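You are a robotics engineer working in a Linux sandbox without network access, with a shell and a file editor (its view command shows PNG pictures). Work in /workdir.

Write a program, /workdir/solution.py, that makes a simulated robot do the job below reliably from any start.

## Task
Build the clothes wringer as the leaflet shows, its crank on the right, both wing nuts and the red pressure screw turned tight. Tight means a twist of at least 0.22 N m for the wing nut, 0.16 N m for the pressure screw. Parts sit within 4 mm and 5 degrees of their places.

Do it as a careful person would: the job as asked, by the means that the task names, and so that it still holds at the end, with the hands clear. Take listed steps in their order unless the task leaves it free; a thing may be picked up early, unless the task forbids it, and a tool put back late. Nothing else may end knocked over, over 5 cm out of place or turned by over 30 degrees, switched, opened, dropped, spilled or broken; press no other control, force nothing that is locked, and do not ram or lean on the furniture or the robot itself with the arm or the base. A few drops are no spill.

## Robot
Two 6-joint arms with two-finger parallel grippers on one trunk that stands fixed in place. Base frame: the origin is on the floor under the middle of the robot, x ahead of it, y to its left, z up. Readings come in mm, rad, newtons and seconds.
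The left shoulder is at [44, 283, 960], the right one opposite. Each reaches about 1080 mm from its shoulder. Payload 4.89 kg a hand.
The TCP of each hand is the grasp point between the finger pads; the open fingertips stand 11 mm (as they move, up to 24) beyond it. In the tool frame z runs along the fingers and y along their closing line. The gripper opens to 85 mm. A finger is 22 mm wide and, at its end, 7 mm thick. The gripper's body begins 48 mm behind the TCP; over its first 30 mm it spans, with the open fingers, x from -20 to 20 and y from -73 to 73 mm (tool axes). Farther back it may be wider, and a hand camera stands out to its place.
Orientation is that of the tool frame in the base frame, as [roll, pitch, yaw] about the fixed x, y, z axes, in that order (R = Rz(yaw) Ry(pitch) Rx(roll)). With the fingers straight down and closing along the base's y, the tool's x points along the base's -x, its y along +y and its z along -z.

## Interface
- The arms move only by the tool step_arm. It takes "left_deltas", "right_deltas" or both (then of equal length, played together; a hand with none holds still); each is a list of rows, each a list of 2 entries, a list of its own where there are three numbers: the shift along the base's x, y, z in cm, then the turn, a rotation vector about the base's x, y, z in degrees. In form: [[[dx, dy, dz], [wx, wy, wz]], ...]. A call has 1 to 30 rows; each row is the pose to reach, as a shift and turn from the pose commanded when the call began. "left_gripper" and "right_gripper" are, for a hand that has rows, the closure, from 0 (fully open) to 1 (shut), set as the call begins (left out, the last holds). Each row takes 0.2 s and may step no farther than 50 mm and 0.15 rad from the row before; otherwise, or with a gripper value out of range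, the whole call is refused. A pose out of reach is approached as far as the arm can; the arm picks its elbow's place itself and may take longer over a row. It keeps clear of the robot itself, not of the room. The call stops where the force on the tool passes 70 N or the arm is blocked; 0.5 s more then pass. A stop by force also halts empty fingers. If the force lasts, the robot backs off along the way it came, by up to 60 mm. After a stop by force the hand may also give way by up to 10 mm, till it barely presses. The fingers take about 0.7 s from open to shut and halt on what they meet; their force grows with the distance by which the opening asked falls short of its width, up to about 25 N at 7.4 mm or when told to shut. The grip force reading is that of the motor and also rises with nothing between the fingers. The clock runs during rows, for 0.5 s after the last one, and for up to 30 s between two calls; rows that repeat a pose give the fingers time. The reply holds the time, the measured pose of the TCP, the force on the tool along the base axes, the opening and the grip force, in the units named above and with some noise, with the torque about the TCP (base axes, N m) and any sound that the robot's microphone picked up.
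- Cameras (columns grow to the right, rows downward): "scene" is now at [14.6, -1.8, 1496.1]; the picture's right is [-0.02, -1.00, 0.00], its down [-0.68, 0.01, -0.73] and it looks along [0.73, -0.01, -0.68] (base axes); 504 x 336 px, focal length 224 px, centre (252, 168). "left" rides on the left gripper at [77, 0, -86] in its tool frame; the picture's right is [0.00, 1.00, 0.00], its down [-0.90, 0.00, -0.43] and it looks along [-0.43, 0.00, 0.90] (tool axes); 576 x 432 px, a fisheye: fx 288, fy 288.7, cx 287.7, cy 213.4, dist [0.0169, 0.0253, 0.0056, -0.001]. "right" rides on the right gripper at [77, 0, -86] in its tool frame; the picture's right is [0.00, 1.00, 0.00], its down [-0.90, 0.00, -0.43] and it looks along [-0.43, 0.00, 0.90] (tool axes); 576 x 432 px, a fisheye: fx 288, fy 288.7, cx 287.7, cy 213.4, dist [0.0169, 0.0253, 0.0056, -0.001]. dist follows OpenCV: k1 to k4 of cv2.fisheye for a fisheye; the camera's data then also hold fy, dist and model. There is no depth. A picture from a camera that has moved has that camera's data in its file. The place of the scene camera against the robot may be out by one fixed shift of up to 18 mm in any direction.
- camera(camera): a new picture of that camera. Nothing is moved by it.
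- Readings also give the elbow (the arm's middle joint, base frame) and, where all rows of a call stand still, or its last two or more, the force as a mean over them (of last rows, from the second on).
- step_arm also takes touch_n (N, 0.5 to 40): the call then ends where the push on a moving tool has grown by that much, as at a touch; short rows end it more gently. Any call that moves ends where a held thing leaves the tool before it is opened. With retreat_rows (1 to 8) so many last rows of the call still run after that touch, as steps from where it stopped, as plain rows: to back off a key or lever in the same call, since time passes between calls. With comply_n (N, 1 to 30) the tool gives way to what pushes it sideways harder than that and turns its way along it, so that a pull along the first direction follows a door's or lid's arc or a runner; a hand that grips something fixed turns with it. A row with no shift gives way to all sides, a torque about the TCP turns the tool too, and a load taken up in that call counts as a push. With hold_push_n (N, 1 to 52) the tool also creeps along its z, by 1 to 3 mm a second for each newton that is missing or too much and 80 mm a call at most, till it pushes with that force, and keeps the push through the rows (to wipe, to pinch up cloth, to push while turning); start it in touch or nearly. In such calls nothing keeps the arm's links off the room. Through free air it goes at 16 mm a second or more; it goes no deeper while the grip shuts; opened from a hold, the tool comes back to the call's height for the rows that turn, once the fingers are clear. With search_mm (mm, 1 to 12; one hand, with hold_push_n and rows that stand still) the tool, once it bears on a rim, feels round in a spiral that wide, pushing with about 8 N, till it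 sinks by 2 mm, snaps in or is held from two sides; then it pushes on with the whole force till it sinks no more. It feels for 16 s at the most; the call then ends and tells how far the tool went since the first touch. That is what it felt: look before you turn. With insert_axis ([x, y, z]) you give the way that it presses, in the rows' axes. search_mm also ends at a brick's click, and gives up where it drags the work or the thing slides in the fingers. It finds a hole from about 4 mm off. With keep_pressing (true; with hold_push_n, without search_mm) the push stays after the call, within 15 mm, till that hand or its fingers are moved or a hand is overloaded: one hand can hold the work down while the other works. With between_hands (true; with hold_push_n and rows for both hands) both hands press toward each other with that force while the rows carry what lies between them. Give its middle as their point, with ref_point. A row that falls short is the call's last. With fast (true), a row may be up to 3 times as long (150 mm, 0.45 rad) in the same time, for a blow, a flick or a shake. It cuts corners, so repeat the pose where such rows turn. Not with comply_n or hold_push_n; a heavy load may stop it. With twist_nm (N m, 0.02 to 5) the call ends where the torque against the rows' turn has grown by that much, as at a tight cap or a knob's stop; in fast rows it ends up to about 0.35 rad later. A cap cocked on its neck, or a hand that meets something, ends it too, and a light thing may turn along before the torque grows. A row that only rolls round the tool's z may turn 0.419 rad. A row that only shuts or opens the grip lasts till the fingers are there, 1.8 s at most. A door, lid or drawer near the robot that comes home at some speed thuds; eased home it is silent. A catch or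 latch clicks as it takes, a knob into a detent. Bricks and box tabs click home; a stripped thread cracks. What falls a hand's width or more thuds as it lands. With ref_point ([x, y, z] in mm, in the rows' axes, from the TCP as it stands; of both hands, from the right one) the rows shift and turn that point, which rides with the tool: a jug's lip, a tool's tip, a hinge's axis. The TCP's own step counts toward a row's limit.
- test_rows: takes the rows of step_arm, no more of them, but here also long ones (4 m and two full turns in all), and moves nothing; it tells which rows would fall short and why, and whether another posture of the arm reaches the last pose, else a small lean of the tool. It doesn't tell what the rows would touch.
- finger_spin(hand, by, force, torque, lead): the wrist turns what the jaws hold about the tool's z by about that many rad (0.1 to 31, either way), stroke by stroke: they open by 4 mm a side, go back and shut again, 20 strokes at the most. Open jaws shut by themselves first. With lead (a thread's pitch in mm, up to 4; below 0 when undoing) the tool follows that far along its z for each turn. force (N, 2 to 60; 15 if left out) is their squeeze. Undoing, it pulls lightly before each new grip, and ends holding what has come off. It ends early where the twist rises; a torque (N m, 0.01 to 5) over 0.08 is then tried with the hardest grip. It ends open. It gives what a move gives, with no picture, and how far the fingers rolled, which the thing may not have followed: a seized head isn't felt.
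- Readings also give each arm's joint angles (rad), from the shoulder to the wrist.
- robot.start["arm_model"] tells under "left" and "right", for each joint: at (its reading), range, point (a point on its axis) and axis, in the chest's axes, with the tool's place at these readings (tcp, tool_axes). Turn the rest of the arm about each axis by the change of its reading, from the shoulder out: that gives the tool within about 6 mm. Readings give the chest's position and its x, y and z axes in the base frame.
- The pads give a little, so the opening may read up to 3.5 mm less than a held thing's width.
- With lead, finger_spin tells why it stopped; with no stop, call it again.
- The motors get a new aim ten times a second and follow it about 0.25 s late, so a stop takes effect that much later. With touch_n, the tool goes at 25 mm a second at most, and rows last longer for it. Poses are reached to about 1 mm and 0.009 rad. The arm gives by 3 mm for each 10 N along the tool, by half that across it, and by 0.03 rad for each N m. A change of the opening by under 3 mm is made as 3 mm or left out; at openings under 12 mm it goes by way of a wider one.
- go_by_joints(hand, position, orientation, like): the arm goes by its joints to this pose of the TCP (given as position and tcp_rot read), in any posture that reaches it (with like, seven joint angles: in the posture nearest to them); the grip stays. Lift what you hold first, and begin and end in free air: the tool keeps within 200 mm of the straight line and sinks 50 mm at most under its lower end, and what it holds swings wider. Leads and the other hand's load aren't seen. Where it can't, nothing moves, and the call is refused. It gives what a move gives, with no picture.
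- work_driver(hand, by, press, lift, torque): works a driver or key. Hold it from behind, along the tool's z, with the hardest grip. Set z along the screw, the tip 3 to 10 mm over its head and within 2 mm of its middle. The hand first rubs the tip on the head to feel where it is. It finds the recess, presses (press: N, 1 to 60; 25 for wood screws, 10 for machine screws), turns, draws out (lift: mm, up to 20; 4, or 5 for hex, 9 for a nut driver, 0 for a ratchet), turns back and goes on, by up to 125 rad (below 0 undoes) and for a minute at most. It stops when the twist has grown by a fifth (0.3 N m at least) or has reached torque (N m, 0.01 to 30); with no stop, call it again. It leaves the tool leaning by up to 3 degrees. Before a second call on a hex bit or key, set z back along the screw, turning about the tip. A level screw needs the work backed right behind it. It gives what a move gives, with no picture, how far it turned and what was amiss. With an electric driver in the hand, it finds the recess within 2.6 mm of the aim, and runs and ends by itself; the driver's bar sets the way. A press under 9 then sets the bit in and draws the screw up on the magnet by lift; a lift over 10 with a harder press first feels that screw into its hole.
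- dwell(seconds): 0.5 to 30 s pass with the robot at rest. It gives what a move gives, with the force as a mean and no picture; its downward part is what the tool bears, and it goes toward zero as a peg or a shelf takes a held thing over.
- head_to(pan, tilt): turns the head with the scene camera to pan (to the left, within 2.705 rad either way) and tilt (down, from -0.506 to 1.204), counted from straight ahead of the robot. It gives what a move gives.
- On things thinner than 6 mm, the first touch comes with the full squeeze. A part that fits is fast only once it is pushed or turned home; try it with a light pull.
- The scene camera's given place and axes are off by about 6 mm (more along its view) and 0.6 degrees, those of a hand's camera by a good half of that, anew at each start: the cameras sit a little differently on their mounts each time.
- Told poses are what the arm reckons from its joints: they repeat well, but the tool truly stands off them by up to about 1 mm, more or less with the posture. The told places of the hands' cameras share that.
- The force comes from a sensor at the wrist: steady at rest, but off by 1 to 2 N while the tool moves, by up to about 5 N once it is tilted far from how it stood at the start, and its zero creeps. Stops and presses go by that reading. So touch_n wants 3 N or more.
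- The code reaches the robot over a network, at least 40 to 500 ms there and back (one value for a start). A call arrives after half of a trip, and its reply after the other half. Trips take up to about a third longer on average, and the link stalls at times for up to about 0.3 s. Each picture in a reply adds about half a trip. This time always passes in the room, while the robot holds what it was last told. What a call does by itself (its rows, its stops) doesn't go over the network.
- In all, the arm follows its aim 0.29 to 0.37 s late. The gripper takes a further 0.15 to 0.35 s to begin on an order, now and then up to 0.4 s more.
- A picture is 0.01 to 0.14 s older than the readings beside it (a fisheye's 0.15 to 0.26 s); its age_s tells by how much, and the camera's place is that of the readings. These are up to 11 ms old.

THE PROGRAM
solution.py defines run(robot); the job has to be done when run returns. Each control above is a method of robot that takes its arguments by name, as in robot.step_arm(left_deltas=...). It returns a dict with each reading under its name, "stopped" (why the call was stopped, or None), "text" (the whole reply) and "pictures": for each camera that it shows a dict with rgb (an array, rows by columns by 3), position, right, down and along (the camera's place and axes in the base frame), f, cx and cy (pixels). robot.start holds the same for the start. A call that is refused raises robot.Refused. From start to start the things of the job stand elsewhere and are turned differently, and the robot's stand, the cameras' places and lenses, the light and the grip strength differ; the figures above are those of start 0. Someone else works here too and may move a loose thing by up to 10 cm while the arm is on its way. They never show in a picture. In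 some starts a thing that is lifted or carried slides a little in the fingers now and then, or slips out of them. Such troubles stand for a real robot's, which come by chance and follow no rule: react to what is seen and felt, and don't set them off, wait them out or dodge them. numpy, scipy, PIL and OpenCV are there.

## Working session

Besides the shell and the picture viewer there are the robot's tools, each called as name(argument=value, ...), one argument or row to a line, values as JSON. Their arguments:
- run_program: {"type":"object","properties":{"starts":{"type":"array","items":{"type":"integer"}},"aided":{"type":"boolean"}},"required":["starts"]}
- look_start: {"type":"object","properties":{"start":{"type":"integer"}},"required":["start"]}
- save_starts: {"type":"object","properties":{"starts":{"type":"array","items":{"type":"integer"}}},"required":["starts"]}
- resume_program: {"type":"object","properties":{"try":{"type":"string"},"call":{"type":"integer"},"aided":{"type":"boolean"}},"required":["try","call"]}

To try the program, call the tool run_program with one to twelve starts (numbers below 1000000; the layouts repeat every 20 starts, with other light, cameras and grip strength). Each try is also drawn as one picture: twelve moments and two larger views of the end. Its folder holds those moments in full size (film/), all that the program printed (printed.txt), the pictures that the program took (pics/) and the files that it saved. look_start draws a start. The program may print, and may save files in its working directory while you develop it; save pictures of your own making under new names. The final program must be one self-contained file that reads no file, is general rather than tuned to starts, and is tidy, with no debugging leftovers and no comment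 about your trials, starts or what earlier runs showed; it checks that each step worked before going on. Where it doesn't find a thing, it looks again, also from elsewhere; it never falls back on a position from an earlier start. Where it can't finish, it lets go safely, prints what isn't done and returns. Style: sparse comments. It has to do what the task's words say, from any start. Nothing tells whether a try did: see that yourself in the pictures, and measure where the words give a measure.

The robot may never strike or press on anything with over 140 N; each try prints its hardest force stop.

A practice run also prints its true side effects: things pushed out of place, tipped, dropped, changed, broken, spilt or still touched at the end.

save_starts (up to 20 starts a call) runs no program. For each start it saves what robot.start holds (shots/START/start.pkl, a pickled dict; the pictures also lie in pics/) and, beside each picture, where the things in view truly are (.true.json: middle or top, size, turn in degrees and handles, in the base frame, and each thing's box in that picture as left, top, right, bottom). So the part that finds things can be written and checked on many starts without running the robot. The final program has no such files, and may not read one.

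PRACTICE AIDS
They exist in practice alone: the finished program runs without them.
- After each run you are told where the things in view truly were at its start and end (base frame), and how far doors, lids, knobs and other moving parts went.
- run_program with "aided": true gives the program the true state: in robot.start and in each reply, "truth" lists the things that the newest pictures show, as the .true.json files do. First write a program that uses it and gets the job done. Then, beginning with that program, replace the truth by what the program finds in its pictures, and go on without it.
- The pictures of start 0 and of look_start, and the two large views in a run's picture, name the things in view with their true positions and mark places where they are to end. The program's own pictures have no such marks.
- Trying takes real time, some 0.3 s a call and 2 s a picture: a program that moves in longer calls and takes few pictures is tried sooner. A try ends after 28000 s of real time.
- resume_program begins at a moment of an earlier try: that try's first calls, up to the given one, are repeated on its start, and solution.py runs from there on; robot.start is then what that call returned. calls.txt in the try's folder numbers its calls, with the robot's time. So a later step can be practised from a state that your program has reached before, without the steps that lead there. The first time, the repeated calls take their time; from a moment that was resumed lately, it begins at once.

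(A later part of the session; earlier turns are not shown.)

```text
The drip pan is in place.
The wooden bearing is in place.
The wooden bearing is in place.
The crank roller is in place.
The plain roller is in place.
The brass bearing is in place.
The brass bearing is in place.
The leaf spring is in place.
The top bar is in place.
The wing nut is in place and has borne a twist of 0.37 N m or more.
The wing nut is in place and has borne a twist of 0.29 N m or more.
The pressure screw is in place and has borne a twist of 0.72 N m or more.
Trying again: the part slipped out of the fingers.
Trying again: the part slipped out of the fingers.
The feed board is in place.
The wringer is built, with both wing nuts and the pressure screw tight.

start 111: the program ran to its end; ended at 4128 s after 1713 calls; force stops 0; side effects: none; picture: runs/028_start111/film.png
truly, at the start (base frame, mm): wringer frame middle [935.0, 40.0, 855.0], turned -90.0 degrees; drip pan middle [816.0, 403.0, 756.0], turned 173.0 degrees; wooden bearing middle [814.0, -47.0, 760.0], turned -39.0 degrees; brass bearing middle [833.0, 71.0, 763.0], turned 85.0 degrees; wooden bearing middle [717.0, 140.0, 760.0], turned 137.0 degrees; brass bearing middle [693.0, 13.0, 754.0], turned 103.0 degrees; crank roller middle [879.0, -192.0, 771.0], turned 0.0 degrees; plain roller middle [850.0, 314.0, 771.0], turned 0.0 degrees; leaf spring middle [845.0, -235.0, 761.0], turned 0.0 degrees; top bar middle [895.0, 242.0, 766.0], turned -2.0 degrees; feed board middle [861.0, -329.0, 766.0], turned 166.0 degrees; wing nut middle [721.0, 65.0, 755.0], turned 93.0 degrees; wing nut middle [750.0, -34.0, 755.0], turned 166.0 degrees; pressure screw middle [698.0, -111.0, 758.0], turned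 84.0 degrees; red mailer left inner wall middle [840.0, -458.0, 741.0], turned to 0.0 degrees (shut 90.0, open 0.0); red mailer left wall top middle [840.0, -493.0, 741.0], turned to 0.0 degrees (shut 90.0, open 0.0)
truly, at the end (base frame, mm): wringer frame middle [935.0, 40.0, 855.0], turned -90.0 degrees; drip pan middle [935.0, 40.0, 778.0], turned -90.0 degrees; brass bearing middle [937.0, 151.0, 882.0], turned 90.0 degrees; wooden bearing middle [937.0, 150.0, 830.0], turned 90.0 degrees; brass bearing middle [936.0, -69.0, 882.0], turned 90.0 degrees; crank roller middle [930.0, 10.0, 810.0], turned -90.0 degrees; plain roller middle [937.0, 39.0, 873.0], turned 90.0 degrees; leaf spring middle [937.0, 39.0, 908.0], turned 90.0 degrees; top bar middle [936.0, 39.0, 939.0], turned -90.0 degrees; feed board middle [890.0, 40.0, 855.0], turned -90.0 degrees; wing nut middle [922.0, 150.0, 959.0], turned 34.0 degrees; wing nut middle [950.0, -70.0, 959.0], turned 87.0 degrees; pressure screw middle [936.0, 39.0, 948.0], turned 90.0 degrees; red mailer left front ear middle [755.0, -541.0, 741.0], turned to -0.0 degrees (shut 90.0, open 0.0)
truly, parts that move: red mailer left inner wall turns from 90 (shut) to 0 (open) degrees: 0 at the start, 0 to 0 on the way, 0 at the end; red mailer left wall top turns from 90 (shut) to 0 (open) degrees: 0 at the start, 0 to 0 on the way, 0 at the end; red mailer left front ear turns from 90 (shut) to 0 (open) degrees: -0 at the start, -0 to -0 on the way, -0 at the end
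The drip pan is in place.
The wooden bearing is in place.
The wooden bearing is in place.
The crank roller is in place.
The plain roller is in place.
The brass bearing is in place.
The brass bearing is in place.
Trying again: the part met something over its seat.
Trying again: the part met something over its seat.
The leaf spring is in place.
The top bar is in place.
The wing nut is in place and has borne a twist of 0.31 N m or more.
The wing nut is in place and has borne a twist of 0.39 N m or more.
The pressure screw is in place and has borne a twist of 0.46 N m or more.
The feed board is in place.
The wringer is built, with both wing nuts and the pressure screw tight.

start 112: the program ran to its end; ended at 3560 s after 1410 calls; force stops 0; side effects: none; picture: runs/028_start112/film.png
truly, at the start (base frame, mm): wringer frame middle [835.0, 90.0, 855.0], turned -90.0 degrees; drip pan middle [750.0, 442.0, 756.0], turned 0.0 degrees; wooden bearing middle [590.0, 71.0, 751.0], turned -94.0 degrees; brass bearing middle [736.0, 133.0, 763.0], turned -172.0 degrees; wooden bearing middle [603.0, 145.0, 758.0], turned 121.0 degrees; brass bearing middle [595.0, -25.0, 758.0], turned -63.0 degrees; crank roller middle [779.0, -142.0, 771.0], turned 0.0 degrees; plain roller middle [750.0, 364.0, 771.0], turned 0.0 degrees; leaf spring middle [745.0, -185.0, 761.0], turned 0.0 degrees; top bar middle [745.0, 285.0, 766.0], turned 0.0 degrees; feed board middle [776.0, -306.0, 761.0], turned 150.0 degrees; wing nut middle [670.0, 135.0, 755.0], turned -107.0 degrees; wing nut middle [647.0, 79.0, 755.0], turned 35.0 degrees; pressure screw middle [697.0, -58.0, 758.0], turned -5.0 degrees; red mailer left inner wall middle [740.0, -408.0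, 741.0], turned to 0.0 degrees (shut 90.0, open 0.0); red mailer left wall top middle [740.0, -443.0, 741.0], turned to 0.0 degrees (shut 90.0, open 0.0)
truly, at the end (base frame, mm): wringer frame middle [835.0, 90.0, 855.0], turned -90.0 degrees; drip pan middle [835.0, 89.0, 778.0], turned -90.0 degrees; wooden bearing middle [836.0, -21.0, 830.0], turned -90.0 degrees; brass bearing middle [836.0, 200.0, 882.0], turned 90.0 degrees; wooden bearing middle [837.0, 199.0, 830.0], turned -90.0 degrees; brass bearing middle [835.0, -20.0, 882.0], turned -90.0 degrees; crank roller middle [831.0, 60.0, 809.0], turned -90.0 degrees; plain roller middle [835.0, 89.0, 873.0], turned -90.0 degrees; leaf spring middle [835.0, 90.0, 908.0], turned -90.0 degrees; top bar middle [835.0, 90.0, 939.0], turned 90.0 degrees; feed board middle [789.0, 91.0, 855.0], turned -90.0 degrees; wing nut middle [822.0, 200.0, 959.0], turned 78.0 degrees; wing nut middle [850.0, -20.0, 959.0], turned 67.0 degrees; pressure screw middle [835.0, 90.0, 948.0], turned 75.0 degrees; red mailer left front ear middle [655.0, -491.0, 741.0], turned to -0.0 degrees (shut 90.0, open 0.0); red mailer front wall middle [654.0, -600.0, 741.0], turned to 0.0 degrees (shut 90.0, open 0.0)
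truly, parts that move: red mailer left inner wall turns from 90 (shut) to 0 (open) degrees: 0 at the start, 0 to 0 on the way, 0 at the end; red mailer left wall top turns from 90 (shut) to 0 (open) degrees: 0 at the start, 0 to 0 on the way, 0 at the end; red mailer left front ear turns from 90 (shut) to 0 (open) degrees: -0 at the start, -0 to -0 on the way, -0 at the end; red mailer front wall turns from 90 (shut) to 0 (open) degrees: 0 at the start, 0 to 0 on the way, 0 at the end
The drip pan is in place.
The wooden bearing is in place.
The wooden bearing is in place.
The crank roller is in place.
The plain roller is in place.
The brass bearing is in place.
The brass bearing is in place.
The leaf spring is in place.
The top bar is in place.
The wing nut is in place and has borne a twist of 0.41 N m or more.
The wing nut is in place and has borne a twist of 0.41 N m or more.
The pressure screw is in place and has borne a twist of 0.78 N m or more.
The feed board is in place.
The wringer is built, with both wing nuts and the pressure screw tight.

start 114: the program ran to its end; ended at 3462 s after 1467 calls; force stops 0; side effects: none; picture: runs/028_start114/film.png
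truly, at the start (base frame, mm): wringer frame middle [842.0, -45.0, 855.0], turned -89.0 degrees; drip pan middle [735.0, 307.0, 756.0], turned 7.0 degrees; wooden bearing middle [606.0, -40.0, 756.0], turned -180.0 degrees; brass bearing middle [798.0, -200.0, 763.0], turned 5.0 degrees; wooden bearing middle [620.0, 60.0, 760.0], turned -94.0 degrees; brass bearing middle [669.0, 55.0, 763.0], turned 104.0 degrees; crank roller middle [790.0, -278.0, 771.0], turned 1.0 degrees; plain roller middle [752.0, 227.0, 771.0], turned 1.0 degrees; leaf spring middle [756.0, -322.0, 761.0], turned 1.0 degrees; top bar middle [749.0, 148.0, 766.0], turned 1.0 degrees; feed board middle [796.0, -453.0, 756.0], turned 179.0 degrees; wing nut middle [604.0, 12.0, 747.0], turned -73.0 degrees; wing nut middle [676.0, -26.0, 756.0], turned -117.0 degrees; pressure screw middle [604.0, -139.0, 750.0], turned 161.0 degrees; red mailer left inner wall middle [740.0, -558.0, 741.0], turned to 0.0 degrees (shut 90.0, open 0.0); red mailer left wall top middle [740.0, -593.0, 741.0], turned to 0.0 degrees (shut 90.0, open 0.0)
truly, at the end (base frame, mm): wringer frame middle [842.0, -46.0, 855.0], turned -89.0 degrees; drip pan middle [843.0, -46.0, 778.0], turned 91.0 degrees; brass bearing middle [844.0, -156.0, 882.0], turned -89.0 degrees; wooden bearing middle [842.0, 65.0, 830.0], turned -89.0 degrees; brass bearing middle [841.0, 64.0, 882.0], turned 91.0 degrees; crank roller middle [838.0, -75.0, 809.0], turned -89.0 degrees; plain roller middle [842.0, -45.0, 873.0], turned -89.0 degrees; leaf spring middle [842.0, -45.0, 908.0], turned 91.0 degrees; top bar middle [843.0, -45.0, 939.0], turned 91.0 degrees; feed board middle [797.0, -46.0, 855.0], turned -89.0 degrees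; wing nut middle [827.0, 64.0, 959.0], turned 29.0 degrees; pressure screw middle [843.0, -45.0, 948.0], turned 75.0 degrees; red mailer left front ear middle [655.0, -641.0, 741.0], turned to -0.0 degrees (shut 90.0, open 0.0); red mailer left inner wall middle [740.0, -558.0, 741.0], turned to 0.0 degrees (shut 90.0, open 0.0); red mailer left wall top middle [740.0, -593.0, 741.0], turned to 0.0 degrees (shut 90.0, open 0.0)
truly, parts that move: red mailer left inner wall turns from 90 (shut) to 0 (open) degrees: 0 at the start, 0 to 0 on the way, 0 at the end; red mailer left wall top turns from 90 (shut) to 0 (open) degrees: 0 at the start, 0 to 0 on the way, 0 at the end; red mailer left front ear turns from 90 (shut) to 0 (open) degrees: -0 at the start, -0 to -0 on the way, -0 at the end; red mailer left outer wall turns from 90 (shut) to 0 (open) degrees: -0 at the start, -0 to -0 on the way, -0 at the end; red mailer left back ear turns from 90 (shut) to 0 (open) degrees: 0 at the start, 0 to 0 on the way, 0 at the end
The drip pan is in place.
The wooden bearing is in place.
The wooden bearing is in place.
The crank roller is in place.
The plain roller is in place.
The brass bearing is in place.
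The brass bearing is in place.
The leaf spring is in place.
The top bar is in place.
Trying again: the part slipped out of the fingers.
The wing nut is in place and has borne a twist of 0.39 N m or more.
The wing nut is in place and has borne a twist of 0.39 N m or more.
The pressure screw is in place and has borne a twist of 0.23 N m or more.
The feed board is in place.
The wringer is built, with both wing nuts and the pressure screw tight.

start 116: the program ran to its end; ended at 3008 s after 1312 calls; force stops 0; side effects: none; picture: runs/028_start116/film.png
truly, at the start (base frame, mm): wringer frame middle [831.0, 11.0, 855.0], turned -90.0 degrees; drip pan middle [782.0, 365.0, 756.0], turned -178.0 degrees; wooden bearing middle [668.0, 43.0, 760.0], turned 146.0 degrees; brass bearing middle [737.0, -56.0, 763.0], turned -1.0 degrees; wooden bearing middle [596.0, -14.0, 757.0], turned -137.0 degrees; brass bearing middle [613.0, 100.0, 763.0], turned 166.0 degrees; crank roller middle [776.0, -220.0, 771.0], turned 0.0 degrees; plain roller middle [746.0, 285.0, 771.0], turned 0.0 degrees; leaf spring middle [741.0, -264.0, 761.0], turned 0.0 degrees; top bar middle [741.0, 206.0, 766.0], turned 0.0 degrees; feed board middle [675.0, -319.0, 766.0], turned 2.0 degrees; wing nut middle [593.0, 41.0, 747.0], turned -155.0 degrees; wing nut middle [702.0, -7.0, 755.0], turned 77.0 degrees; pressure screw middle [592.0, -102.0, 750.0], turned 18.0 degrees; wringer parts board middle [771.0, 11.0, 764.0], turned -90.0 degrees
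truly, at the end (base frame, mm): wringer frame middle [831.0, 11.0, 855.0], turned -90.0 degrees; drip pan middle [831.0, 11.0, 778.0], turned -90.0 degrees; wooden bearing middle [833.0, 121.0, 830.0], turned 90.0 degrees; brass bearing middle [832.0, 121.0, 882.0], turned 90.0 degrees; brass bearing middle [832.0, -99.0, 882.0], turned -90.0 degrees; crank roller middle [828.0, -18.0, 809.0], turned -90.0 degrees; plain roller middle [831.0, 12.0, 873.0], turned -90.0 degrees; leaf spring middle [831.0, 11.0, 908.0], turned 90.0 degrees; top bar middle [832.0, 11.0, 939.0], turned -90.0 degrees; feed board middle [786.0, 11.0, 855.0], turned -90.0 degrees; wing nut middle [847.0, -99.0, 959.0], turned 87.0 degrees; wing nut middle [818.0, 121.0, 959.0], turned -2.0 degrees; pressure screw middle [832.0, 11.0, 948.0], turned 74.0 degrees; red mailer left front ear middle [655.0, -541.0, 741.0], turned to -0.0 degrees (shut 90.0, open 0.0); red mailer left inner wall middle [740.0, -458.0, 741.0], turned to 0.0 degrees (shut 90.0, open 0.0); red mailer left wall top middle [740.0, -493.0, 741.0], turned to 0.0 degrees (shut 90.0, open 0.0)
truly, parts that move: red mailer left inner wall turns from 90 (shut) to 0 (open) degrees: 0 at the start, 0 to 0 on the way, 0 at the end; red mailer left front ear turns from 90 (shut) to 0 (open) degrees: -0 at the start, -0 to -0 on the way, -0 at the end; red mailer left wall top turns from 90 (shut) to 0 (open) degrees: 0 at the start, 0 to 0 on the way, 0 at the end; red mailer left outer wall turns from 90 (shut) to 0 (open) degrees: -0 at the start, -0 to -0 on the way, -0 at the end
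The drip pan is in place.
The wooden bearing is in place.
The wooden bearing is in place.
The crank roller is in place.
The plain roller is in place.
The brass bearing is in place.
The brass bearing is in place.
The leaf spring is in place.
The top bar is in place.
The wing nut is in place and has borne a twist of 0.36 N m or more.
The wing nut is in place and has borne a twist of 0.32 N m or more.
The pressure screw is in place and has borne a twist of 0.51 N m or more.
The feed board is in place.
The wringer is built, with both wing nuts and the pressure screw tight.

start 119: the program ran to its end; ended at 3783 s after 1664 calls; force stops 0; side effects: none; picture: runs/028_start119/film.png
truly, at the start (base frame, mm): wringer frame middle [935.0, -10.0, 855.0], turned -90.0 degrees; drip pan middle [934.0, 384.0, 756.0], turned 17.0 degrees; wooden bearing middle [802.0, 398.0, 751.0], turned 179.0 degrees; brass bearing middle [839.0, -107.0, 763.0], turned 96.0 degrees; wooden bearing middle [827.0, -149.0, 760.0], turned 4.0 degrees; brass bearing middle [694.0, 16.0, 758.0], turned -14.0 degrees; crank roller middle [879.0, -242.0, 771.0], turned 0.0 degrees; plain roller middle [848.0, 277.0, 769.0], turned -172.0 degrees; leaf spring middle [845.0, -285.0, 761.0], turned 0.0 degrees; top bar middle [845.0, 185.0, 766.0], turned 0.0 degrees; feed board middle [930.0, -346.0, 766.0], turned 4.0 degrees; wing nut middle [755.0, 43.0, 755.0], turned -96.0 degrees; wing nut middle [737.0, -65.0, 755.0], turned 38.0 degrees; pressure screw middle [722.0, -144.0, 758.0], turned -139.0 degrees
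truly, at the end (base frame, mm): wringer frame middle [933.0, -10.0, 855.0], turned -90.0 degrees; drip pan middle [934.0, -10.0, 778.0], turned -91.0 degrees; wooden bearing middle [933.0, -120.0, 830.0], turned -90.0 degrees; brass bearing middle [935.0, 100.0, 882.0], turned 90.0 degrees; wooden bearing middle [935.0, 99.0, 830.0], turned -90.0 degrees; brass bearing middle [934.0, -120.0, 882.0], turned -90.0 degrees; crank roller middle [928.0, -41.0, 810.0], turned -90.0 degrees; plain roller middle [935.0, -10.0, 873.0], turned -90.0 degrees; leaf spring middle [935.0, -11.0, 908.0], turned 90.0 degrees; top bar middle [935.0, -10.0, 939.0], turned 89.0 degrees; feed board middle [888.0, -11.0, 855.0], turned -90.0 degrees; wing nut middle [920.0, 100.0, 959.0], turned 81.0 degrees; wing nut middle [948.0, -121.0, 959.0], turned 28.0 degrees; pressure screw middle [935.0, -10.0, 948.0], turned 74.0 degrees; red mailer left front ear middle [755.0, -591.0, 741.0], turned to -0.0 degrees (shut 90.0, open 0.0)
truly, parts that move: red mailer left front ear turns from 90 (shut) to 0 (open) degrees: -0 at the start, -0 to -0 on the way, -0 at the end; red mailer left inner wall turns from 90 (shut) to 0 (open) degrees: 0 at the start, 0 to 0 on the way, 0 at the end; red mailer left wall top turns from 90 (shut) to 0 (open) degrees: 0 at the start, 0 to 0 on the way, 0 at the end; red mailer left outer wall turns from 90 (shut) to 0 (open) degrees: -0 at the start, -0 to -0 on the way, -0 at the end
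The drip pan is in place.
The wooden bearing is in place.
The wooden bearing is in place.
The crank roller is in place.
The plain roller is in place.
The brass bearing is in place.
The brass bearing is in place.
The leaf spring is in place.
The top bar is in place.
The wing nut is in place and has borne a twist of 0.50 N m or more.
Trying again: the wing nut jams before it is home.
The wing nut is in place and has borne a twist of 0.31 N m or more.
Trying again: the fingers met something.
The pressure screw is in place and has borne a twist of 0.88 N m or more.
The feed board is in place.
The wringer is built, with both wing nuts and the pressure screw tight.
```

```bash
cd /workdir; ls runs/028_start105/pics | head -80 | tr '\n' ' '; echo; awk '{printf "%s:%s:%s ", $1,$2,substr($4,1,1)}' runs/028_start105/calls.txt; cat dev/pv.py; cat src/e_kinds.py
```

```text
000_left.json 000_left.png 000_right.json 000_right.png 000_scene.json 000_scene.png 002_left.json 002_left.png 005_right.json 005_right.png 009_left.json 009_left.png 011_left.json 011_left.png 014_left.json 014_left.png 016_left.json 016_left.png 019_left.json 019_left.png 023_right.json 023_right.png 026_right.json 026_right.png 028_right.json 028_right.png 031_right.json 031_right.png 033_right.json 033_right.png 037_left.json 037_left.png 040_left.json 040_left.png 043_left.json 043_left.png 053_left.json 053_left.png 058_left.json 058_left.png 059_right.json 059_right.png 070_right.json 070_right.png 071_left.json 071_left.png 076_right.json 076_right.png 078_left.json 078_left.png 082_right.json 082_right.png 083_left.json 083_left.png 086_left.json 086_left.png 095_right.json 095_right.png 096_left.json 096_left.png 098_left.json 098_left.png 107_right.json 107_right.png 108_left.json 108_left.png 117_right.json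 117_right.png 118_left.json 118_left.png 127_right.json 127_right.png 128_left.json 128_left.png 137_right.json 137_right.png 138_left.json 138_left.png 
1:2.3:s 2:2.5:c 3:5.3:s 4:5.5:c 5:9.9:s 6:12.9:s 7:13.1:c 8:16.5:s 9:16.6:c 10:21.2:s 11:21.4:c 12:24.4:s 13:24.6:c 14:28.4:s 15:28.6:c 16:34.8:s 17:38.0:s 18:38.2:c 19:41.6:s 20:41.8:c 21:44.5:s 22:44.8:c 23:48.4:s 24:48.6:c 25:52.9:s 26:53.1:c 27:87.2:s 28:91.0:s 29:91.2:c 30:95.0:s 31:95.2:c 32:103.3:s 33:103.5:c 34:105.0:s 35:108.2:s 36:109.4:s 37:110.5:s 38:111.7:s 39:113.9:s 40:115.7:s 41:115.9:c 42:117.2:s 43:121.0:s 44:125.2:s 45:125.4:c 46:125.8:c 47:127.6:s 48:131.0:s 49:132.2:s 50:133.3:s 51:134.5:s 52:136.7:s 53:138.1:s 54:139.8:s 55:140.0:c 56:140.4:c 57:145.1:s 58:146.1:s 59:148.6:s 60:148.8:c 61:154.9:s 62:155.1:c 63:157.7:s 64:163.8:s 65:164.0:c 66:164.3:c 67:168.9:s 68:169.1:c 69:171.8:s 70:172.9:s 71:174.1:s 72:175.9:s 73:177.5:s 74:179.1:s 75:180.3:s 76:180.5:c 77:180.8:c 78:184.5:s 79:184.7:c 80:187.5:s 81:188.7:s 82:189.9:s 83:191.6:s 84:193.2:s 85:194.8:s 86:196.0:s 87:196.2:c 88:196.5:c 89:198.7:s 90:199.9:s 91:201.1:s 92:202.8:s 93:204.5:s 94:206.1:s 95:207.3:s 96:207.5:c 97:207.8:c 98:210.1:s 99:211.3:s 100:212.4:s 101:214.2:s 102:215.8:s 103:217.4:s 104:218.6:s 105:218.8:c 106:219.1:c 107:221.4:s 108:222.6:s 109:223.7:s 110:225.5:s 111:227.2:s 112:228.9:s 113:230.1:s 114:230.3:c 115:230.6:c 116:233.3:s 117:234.5:s 118:235.7:s 119:237.5:s 120:239.1:s 121:240.8:s 122:242.0:s 123:243.0:s 124:244.1:s 125:246.9:s 126:251.9:s 127:256.1:s 128:257.1:s 129:258.2:s 130:259.2:s 131:260.3:s 132:261.3:s 133:262.4:s 134:263.4:s 135:264.5:s 136:265.5:s 137:266.7:s 138:267.7:s 139:268.8:s 140:269.8:s 141:270.9:s 142:271.9:s 143:273.0:s 144:274.0:s 145:275.2:s 146:276.2:s 147:277.3:s 148:278.3:s 149:279.4:s 150:280.4:s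 151:281.5:s 152:282.6:s 153:283.6:s 154:284.6:s 155:285.6:s 156:286.6:s 157:287.6:s 158:288.6:s 159:289.6:s 160:290.6:s 161:291.6:s 162:292.6:s 163:293.6:s 164:294.6:s 165:295.6:s 166:296.6:s 167:297.6:s 168:298.6:s 169:299.6:s 170:300.6:s 171:301.6:s 172:302.6:s 173:303.6:s 174:304.6:s 175:305.6:s import sys
from PIL import Image
r=sys.argv[1]; import glob
fs=[glob.glob(f'/workdir/runs/{r}/pics/{int(a):03d}_*.png')[0] for a in sys.argv[2:]]
n=len(fs); c=2 if n<=4 else 3; s=1 if n<=4 else 0.75
w,h=int(576*s),int(432*s); o=Image.new('RGB',(w*min(c,n),h*((n+c-1)//c)))
for k,f in enumerate(fs): o.paste(Image.open(f).resize((w,h)),(w*(k%c),h*(k//c)))
o.save('/workdir/tmp/a.png')


# ---------------------------------------------------------------- the kinds of parts

Grasp = namedtuple("Grasp", "T width cost")
Thread = namedtuple("Thread", "core span level pitch tight travel lead")
UPRIGHT = [np.eye(4)]
EITHER_WAY = [np.eye(4), rz(180)]
ANY_SIDE = [np.eye(4), rx(180), rx(90), ry(90)]
RUBBER = Shape([rod(0, [(-78, 19), (78, 19)])], 50)
HANDLE = Shape([box((-25, 25), (-6, 6), (39.5, 51.5)), rod(2, [(35, 9), (53, 9)])], 50)


class Kind:
    """rests: the attitudes in which it lies; steady: in how many of them it may be put down.
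    twins: poses in its own axes that leave it looking the same.
    holds: the ways to pinch it. stances: the poses about its seat in which it may be let go, with their costs.
    way: the offsets from the seat by which it comes in, the nearest first. base: the part that holds its seat.
    painted: the piece that has the colour. trim: other pieces, with their colours.
    square: whether the pads square it up. spot: where it is pressed home."""

    def __init__(self, name, shape, colour, rests=UPRIGHT, seats=(), twins=EITHER_WAY, painted=None, holds=(),
                 stances=((np.eye(4), 0),), way=(), thread=None, base=None, trim=(), steady=1, square=False, spot=None):
        self.name, self.shape, self.colour, self.rests, self.seats, self.twins = name, shape, colour, rests, seats, twins
        self.painted, self.holds, self.way, self.thread = painted or shape, holds, np.array(way, float), thread
        self.stances = [(T @ twin, cost) for T, cost in stances for twin in twins]
        self.long, self.base, self.trim, self.steady = bool(shape.half.max() > 50), base, trim, steady
        self.axle, self.square, self.spot = EX * (painted is RUBBER) + EZ * bool(thread), square, spot

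    @cached_property
    def grasps(self):
        grasps = []
        for hold in self.holds:
            some = list(pinches(*hold))
            hands = carried([grasp.T for grasp in some], hand_spheres(round(some[0].width) + 5))
            grasps += itertools.compress(some, clearance(hands, [(self.shape, np.eye(4))], 2) > 1.2)
        return grasps


def pinches(closing, width, spots, depths, asides=(0,), cost=0.0):
    """Grasps from all round the closing axis. spots: x, y, z and cost; depths: how far the fingertips pass them."""
    z = unit(np.cross(closing, EY if closing[0] else EX))
    for lean, flip in itertools.product(range(0, 360, 15), (0, 180)):
        R = turn(closing, lean) @ pose(R=np.c_[np.cross(closing, z), closing, z]) @ rz(flip)
        for spot, depth, aside in itertools.product(spots, depths, asides):
            weakness = (max(depths) - depth) / 8 + abs(aside) / 12 + 0.5 * abs(np.sin(np.radians(2 * lean)))
            yield Grasp(shift(*spot[:3]) @ R @ shift(aside, 0, depth - fingertip(width)), width, cost + spot[3] + weakness)


def tiptoe(lean, width):
    """The pose of a hand that leans by so many degrees and touches the origin with the lower corners of its fingers."""
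    return shift(z=6) @ ry(-lean) @ DOWN @ shift(-5, 0, 6 - fingertip(width))


def snatches(shape, T):
    """Rough grasps from above, on whatever of a lying part comes between the pads."""
    points = place(T, shape.points)
    for yaw, lean, aside, height in itertools.product(range(0, 360, 15), (0, -25, 25), range(-16, 17, 4), (1.5, 4, 7, 11)):
        middle = place(shift(*points.mean(0)) @ rz(yaw), (aside, 0, 0))
        tips = shift(*middle[:2], points[:, 2].min() + height + abs(lean) / 10) @ rz(yaw) @ ry(lean) @ DOWN
        between = place(inv(tips), points)
        between = between[(np.abs(between[:, 0]) < 10.5) & (between[:, 2] < -1)]
        if len(between) < 20:
            continue
        low, high = between[:, 1].min(), between[:, 1].max()
        a, b = (between[np.abs(between[:, 1] - y) < 0.8][:, ::2] for y in (low, high))
        skew = np.linalg.norm(np.max([a.min(0) - b.max(0), b.min(0) - a.max(0), [0, 0]], 0)) / (high - low + 0.1)
        bite = min(np.minimum(11 - np.abs(side[:, 0]), -side[:, 1]).max() for side in (a, b))
        if 3 < high - low < 62 and skew < 0.25 and bite > 1.5:
            tool = tips @ shift(0, (low + high) / 2, -fingertip(high - low))
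            yield Grasp(inv(T) @ tool, high - low, 8 * skew + 6 / bite + abs(lean) / 50)


def spread_along(y, z, reach, balance=0):
    return [(x, y, z, abs(x - balance) / 30) for x in np.linspace(-reach, reach, 7)]


def rocked(half_width, rolls, rises):
    return [(shift(z=rise + half_width * abs(np.sin(np.radians(roll)))) @ rx(roll), (roll / 12) ** 2 + rise / 4)
            for roll in rolls for rise in rises]


def bearing_holds(z):
    spot, depths, asides = [(0, 0, z, 0)], (-5, -2, 1, 4, 8), (-7, 0, 7)
    return [(EX, 25.2, spot, depths, asides), (EY, 25.7, spot, depths[2:], asides, 1),
            (EZ, 2 * z, spot, depths[2:], asides, 1)]


def rises(*heights):
    return np.outer(heights, EZ)


ANY_YAW = [(rz(yaw), 0) for yaw in range(0, 180, 15)]
STAND = Kind("frame", FRAME, None)
PAN = Kind("drip pan", pan_shape(), "slate", [np.eye(4), rx(180)], [shift(z=20) @ rz(90)],
           holds=[(EY, 57.5, spread_along(0, 14.5, 66), (4.5, 6.5, 9))], stances=rocked(26.5, (0, -8, 8, -15, 15), (0, 3)),
           way=[(0, 0, 14), (-90, 0, 105)])
WOOD = Kind("wooden bearing", bearing_shape(0, 11.8, 17.9, 22, 5.45, 9.9), "walnut", ANY_SIDE,
            [shift(0, s * POST_Y, SLOT_FLOOR) @ rz(90) for s in (1, -1)], holds=bearing_holds(11), way=rises(113, 155),
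            steady=4, square=True)
CRANK = Kind("crank roller", roller_shape(True), "white", [rx(-90), rx(90)], [shift(z=86) @ rz(-90)], UPRIGHT, RUBBER,
             [(rx(roll)[:3, 1], 38, spread_along(0, 0, 60, 25)[1:], (5, 12)) for roll in range(0, 180, 20)],
             [(rx(roll), (roll / 40) ** 2) for roll in range(-90, 91, 10)], rises(101, 160),
             trim=[(Shape([CRANK_ARM], 50), "red")])
ROLLER = Kind("plain roller", roller_shape(False), "white", seats=[shift(z=124) @ rz(90)], painted=RUBBER,
              holds=[(EY, 38, spread_along(0, 0, 60), (5, 12))], stances=[(rx(roll), 0) for roll in range(0, 360, 15)],
              way=rises(63, 122))
BRASS = Kind("brass bearing", bearing_shape(28, 10.2, 3.9, 0, 6, 9.4), "brass", ANY_SIDE,
             [shift(0, s * POST_Y, 118) @ rz(90) for s in (1, -1)], holds=bearing_holds(14), way=rises(65, 107),
             steady=4, square=True)
SPRING = Kind("leaf spring", spring_shape(), "navy", [np.eye(4), rx(90), rx(180)], [shift(z=146) @ rz(90)],
              holds=[(EY, 14.8, [(0, 0, 19.7, 0)], (5, 10)), (EZ, 7.5, [(0, 0, 19.7, 0)], (4, 9)),
                     (EY, 13.4, [(s * x, 0, z, x / 25) for x, z in ((30, 18), (48, 15), (66, 10)) for s in (1, -1)], (4, 8))],
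              stances=rocked(12, (0, -10, 10, -20, 20), (0,)), way=rises(37, 98))
BAR = Kind("top bar", bar_shape(), "pale", [np.eye(4), rx(90), rx(180)], [shift(z=POST_TOP) @ rz(90)],
           holds=[(EY, 48, spread_along(0, 10, 84), (3, 7, 11)), (EZ, 20, spread_along(0, 10, 75), (-12, -8, -2))],
           way=rises(38, 72))
NUT = Kind("wing nut", nut_shape(), "steel", [rx(115), np.eye(4), rx(160), rx(90), ry(17) @ rx(90), ry(-17) @ rx(90)],
           [shift(-s * STUD_X, s * POST_Y, STUD_TOP - 6) for s in (1, -1)],
           holds=[(EX, 38, [(0, 0, 13, 0)], (2.5, 3.3, 4.2, 7), (-7.5, -6, 0, 6, 7.5), 1),
                  (EY, 4, [(0, 0, 16, 0)], (3, 5, 14), (-6, 0, 6)), (EZ, 8.9, [(0, 0, 4.15, 0)], (-3.6,), (-4, 0, 4), 0.5)],
           stances=ANY_YAW, way=rises(10, 35), thread=Thread(15, 38, -4, 1.0, 0.22, 5.5, 25), steady=3)
SCREW = Kind("pressure screw", screw_shape(), "red", [rx(90), np.eye(4)], [shift(z=POST_TOP + 3)], painted=HANDLE,
             holds=[(EX, 50, [(0, 0, 45.5, 0)], (3, 5, 8), (-6, 0, 6), 1), (EY, 18, [(0, 0, 45, 0)], (5, 9))],
             stances=ANY_YAW, way=rises(21, 48), thread=Thread(18, 50, 27, 1.5, 0.16, 7.5, 13), base=BAR)
FEED = Kind("feed board", feed_shape(), "pale", [np.eye(4), rx(90), rx(-165)], [shift(-46.3, 0, 94) @ rz(-90)], UPRIGHT,
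            holds=[(EY, 45.4, spread_along(-0.3, 4.4, 84), (2.5, 5, 8)),
                   (EY, 10.5, spread_along(-17.7, 15, 93), (2, 4.5), (0,), 0.5),
                   (unit((0, 10.5, 20.4)), 23, spread_along(-17.7, 10.2, 75), (5, 9), (0,), 0.5)],
            way=[(0, 0, 22), (-40, 0, 40)], spot=(0, 4.3, 8.7))
LEAFLET = [PAN, WOOD, CRANK, ROLLER, BRASS, SPRING, BAR, NUT, SCREW, FEED]
```

View /workdir/runs/028_start105/film.png

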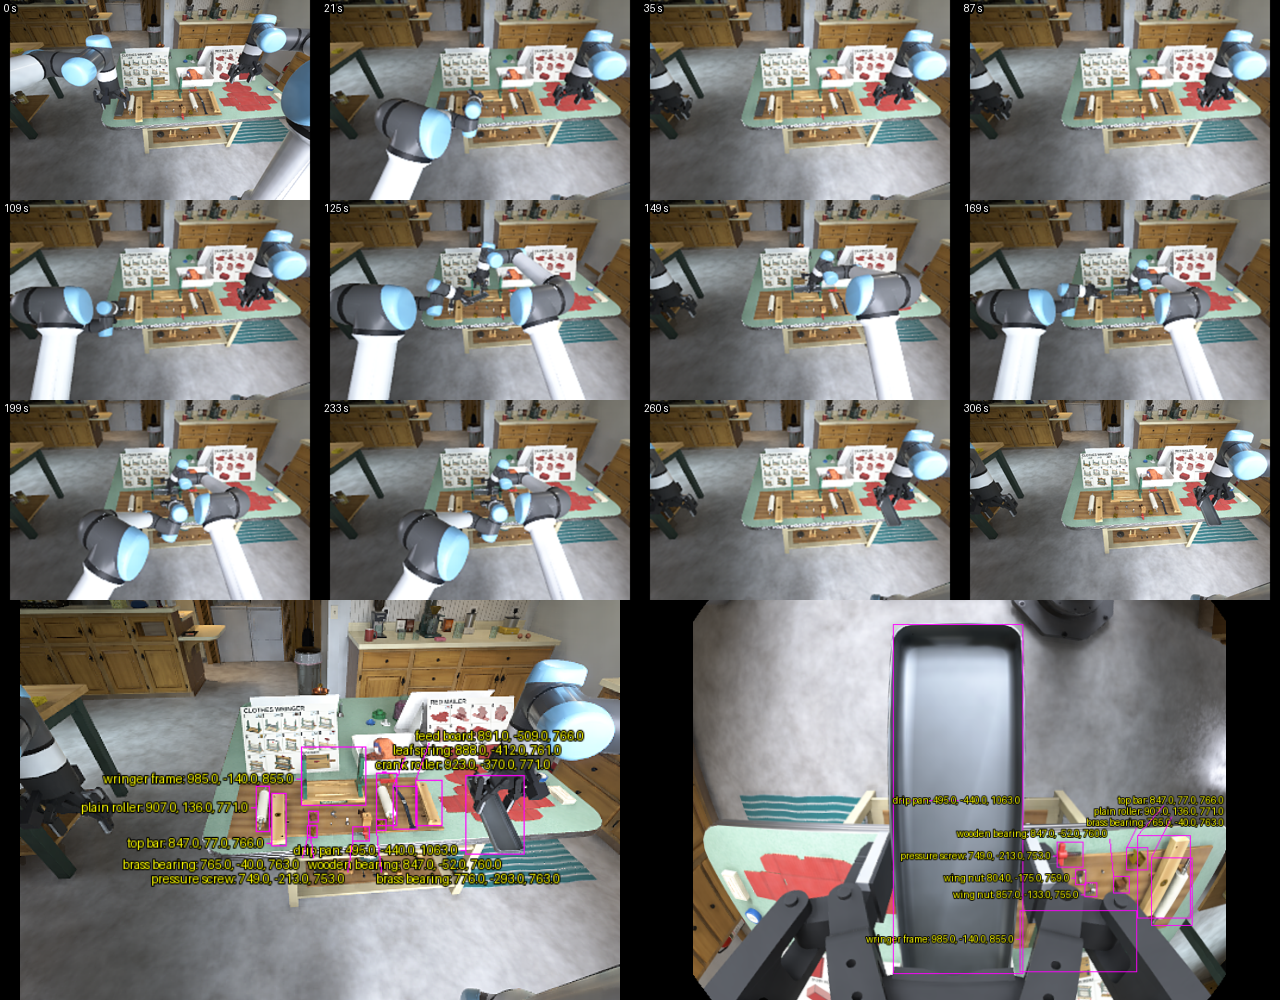

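```bash
cd /workdir && python3 dev/pv.py 028_start105 58 59 70 71 82 86 95 98 137 && cp tmp/a.png tmp/b.png; grep -n "pan" -i src/b_shapes.py; awk '/=== step 1/{exit} {print}' runs/027_start85/log.txt | tail -22 | cut -c1-200
```

```text
58:def pan_shape():
34 72s calibrated 0.59 (0.8 0.7 0.7 0.7 0.7 0.7 0.7 0.7 0.8 0.7 0.7 0.5)
34 72s === step 0 drip pan
39 116s close drip pan 1.47 (1.1 2.6) (-104.2 352.4 -2.4) 0.55
39 116s plan drip pan hand (5.1 left 45.1)
41 126s pregrasp 0.72 133.57 (-1.9 -0.4 -0.3 -0.2 0.5 -0.2) #0
47 138s grip 57.90 57.50 (-0.7 -3.1 -0.7)
49 140s measure 0.50 63.50 (-0.1 -0.1 2.1 0.0 0.1 0.5) #1
50 143s plan drip pan hand (2.6 left 45.0)
54 152s measure 0.71 160.07 (0.3 -0.4 0.1 0.4 0.2 0.4) #2
60 165s grip 57.90 57.50 (1.4 -0.1 1.6)
64 169s measure 0.70 178.75 (0.9 -0.5 2.8 -0.0 0.5 0.2) #3
66 176s plan drip pan seat (1.3 right 15.2)
70 186s measure 0.82 220.22 (-0.0 -0.5 0.0 1.6 -0.3 0.5) 0.56 778.20 (-0.1 0.4 -0.7 -0.1 -0.0 0.1) #4
70 186s frame 0.56 1366.31 (-0.3 0.1 -0.1 -0.0 0.1 0.0)
76 202s measure 0.71 392.10 (0.4 0.1 -0.6 -0.8 -0.0 -0.2) 0.62 1002.85 (0.2 0.8 -0.4 -0.0 -0.1 0.1) #5
80 212s   leg (-0.1 0.2 1.9) (0.2 -0.1 1.6)
80 212s descend 0.23
85 217s confirm 0.79 234.10 (1.1 0.1) (-0.8 0.6 -0.4 0.1 -0.0 0.1) #6
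```

View /workdir/tmp/b.png

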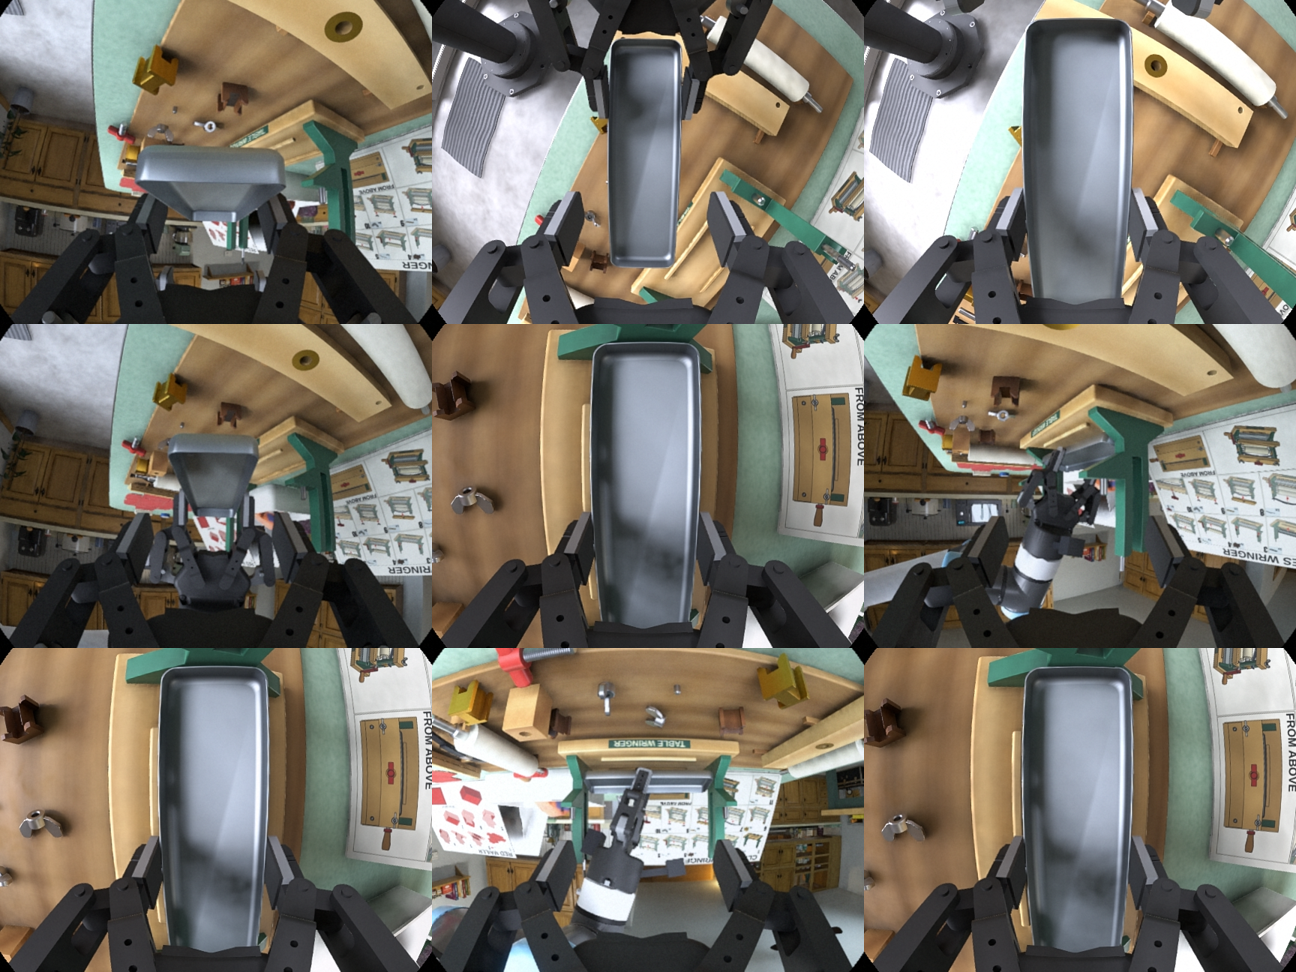

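```bash
cd /workdir && grep -c "does not go in\|over its seat" runs/02[4-7]*/log.txt | grep -v ":0"; for r in runs/02[67]*; do echo -n "$r "; awk '/=== step 11/{f=1} /=== step 12/{f=0} f && /wings/{for(i=1;i<=NF;i++) if($i ~ /\)$/ && $i !~ /^T/){printf "%s ", $i; break}}' $r/log.txt | tr -d ')' | awk '{printf "first %s last %s n %d\n",$1,$NF,NF}'; done; diff <(grep -v "note(" runs/027_start85/solution.py | head -2300) runs/028_start105/solution.py | head -60
```

```text
runs/024_start42/log.txt:4
runs/024_start47/log.txt:2
runs/024_start50/log.txt:2
runs/026_start60 first 74.2 last 73.7 n 8
runs/026_start61 first 122.2 last 120.9 n 10
runs/026_start62 first 74.6 last 73.9 n 6
runs/026_start64 first 74.8 last 77.1 n 6
runs/026_start65 first 73.6 last 76.2 n 2
runs/026_start66 first 107.5 last 106.6 n 6
runs/026_start67 first 103.4 last 103.4 n 5
runs/026_start68 first 128.7 last 129.1 n 2
runs/026_start70 first 105.3 last 105.6 n 4
runs/026_start71 first 75.0 last 75.6 n 4
runs/026_start76 first 105.3 last 105.8 n 4
runs/026_start79 first 75.2 last 72.6 n 16
runs/027_start63 first 136.9 last 136.2 n 8
runs/027_start69 first 105.9 last 106.0 n 6
runs/027_start72 first 104.9 last 106.8 n 6
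runs/027_start73 first 105.3 last 105.7 n 4
runs/027_start74 first 107.7 last 108.3 n 6
runs/027_start75 first 102.9 last 104.2 n 6
runs/027_start77 first 103.7 last 105.3 n 6
runs/027_start78 first 59.0 last 58.4 n 8
runs/027_start82 first 76.1 last 75.3 n 6
runs/027_start85 first 106.1 last 105.1 n 6
runs/027_start90 first 105.3 last 106.1 n 5
runs/027_start99 first 153.6 last 150.8 n 2
0a1,3
> """Builds the clothes wringer: fits shape models to the hand cameras' pictures, plans grasps and paths, seats each part
> by sight and touch in the leaflet's order, and turns the wing nuts and the pressure screw till they bear their twist."""
> 
543c546
< JOINT_HIGH = np.array([1.5, 1.85, 2.7, 4.6, 2.84, 2.95])
---
> JOINT_HIGH = np.array([1.5, 1.85, 2.7, 4.6, 2.52, 2.95])  # beyond 2.52 the open jaws come near the wrist
1238c1241
<             if "out of reach" in reply["text"]:
---
>             if len(poses) > 1 and "out of reach" in reply["text"]:
1773d1775
<              *([] if entry is None else [frame.support, frame.count, difference(frame.T, frame.prior)]), views=views, bodies=bodies)
2266,2300d2267
< 
< 
< import pickle,time,traceback,base64
< STATE=None
< STOP_AT=99
< TRUTH={};LAST={};NOW=[None];LOG=[];SHOTS=[];CALLS=[0,0.0]
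< def fmt(x):
<     if isinstance(x,(float,np.floating)): return '%.2f'%x
<     if isinstance(x,np.ndarray) and x.shape==(6,): x=x*[1,1,1,57.3,57.3,57.3]
<     if isinstance(x,(np.ndarray,tuple,list)): return '('+' '.join('%.1f'%v if isinstance(v,(float,np.floating)) else str(v) for v in x)+')'
<     return str(x)
< SHAPES={id(k.shape):k.name for k in LEAFLET+[STAND]}
<     line='%d %.0fs '%tuple(CALLS)+' '.join(map(fmt,a))
<     if views:
<         line+=' #%d'%len(SHOTS)
<         SHOTS.append(dict(views=[{k:(cv2.imencode('.jpg',x,[1,93])[1] if k=='rgb' else [(None,T) for _,T in x] if k=='blockers' else x) for k,x in vars(v).items() if k not in('tensor','flow','clear','colours')} for v in views],bodies=[(SHAPES[id(b.shape)],b.T) for b in bodies]))
<     if a[0] in('setback','stock','wings'): line+=' T'+' '.join('%d:(%.0f %.0f %.0f)/%s'%(k[0],*place(inv(NOW[1].board),k[1]),v) for n,d in TRUTH.items() if NOW[0] and NOW[0].split()[-1] in n and (NOW[0][:4] in n or 'bearing' not in n) for k,v in d.items())
<     LOG.append(line)
<     open('log.txt','w').write('\n'.join(LOG)+'\n')
< def rel(t):
<     F=LAST['wringer frame'][1]; d=place(rz(-F['yaw']-90),np.subtract(t['centre'],F['centre'])); return '(%.0f %.0f %.0f)/%.0f/%s'%(d[0],d[1],t['centre'][2],(t['yaw']-F['yaw']+90)%180-90,t['tilt'])
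< def snapshot(job,k):
<     return dict(k=k,call=CALLS[0],time=CALLS[1],frame=job.frame,board=job.board,mounts=[a.mount for a in job.arms],parts=[(p.kind.name,p.T,None if p.seat is None else [s is p.seat for s in p.kind.seats].index(True)+1) for p in job.parts])
< class Counted:
<     def __init__(s,robot): s.r=robot; s.start=robot.start; s.Refused=robot.Refused
<     def __getattr__(s,name):
<         def call(**k):
<             CALLS[0]+=1; r=getattr(s.r,name)(**k); CALLS[1]=float(r.get('time',CALLS[1])); s.last=r
<             for t in r.get('truth') or []: LAST[t['name']]=(CALLS[0],t)
<             for t in r.get('truth') or []: TRUTH.setdefault(t['name'],{}); TRUTH[t['name']]={k:v for k,v in TRUTH[t['name']].items() if k[0]==CALLS[0]}; TRUTH[t['name']][CALLS[0],tuple(t['centre'])]=t.get('yaw')
<             return r
<         return call
< def run(robot):
<     job=Builder(Counted(robot)); states=[]; steps=[(kind,seat) for kind in LEAFLET for seat in kind.seats]; k=0
<     try:
```

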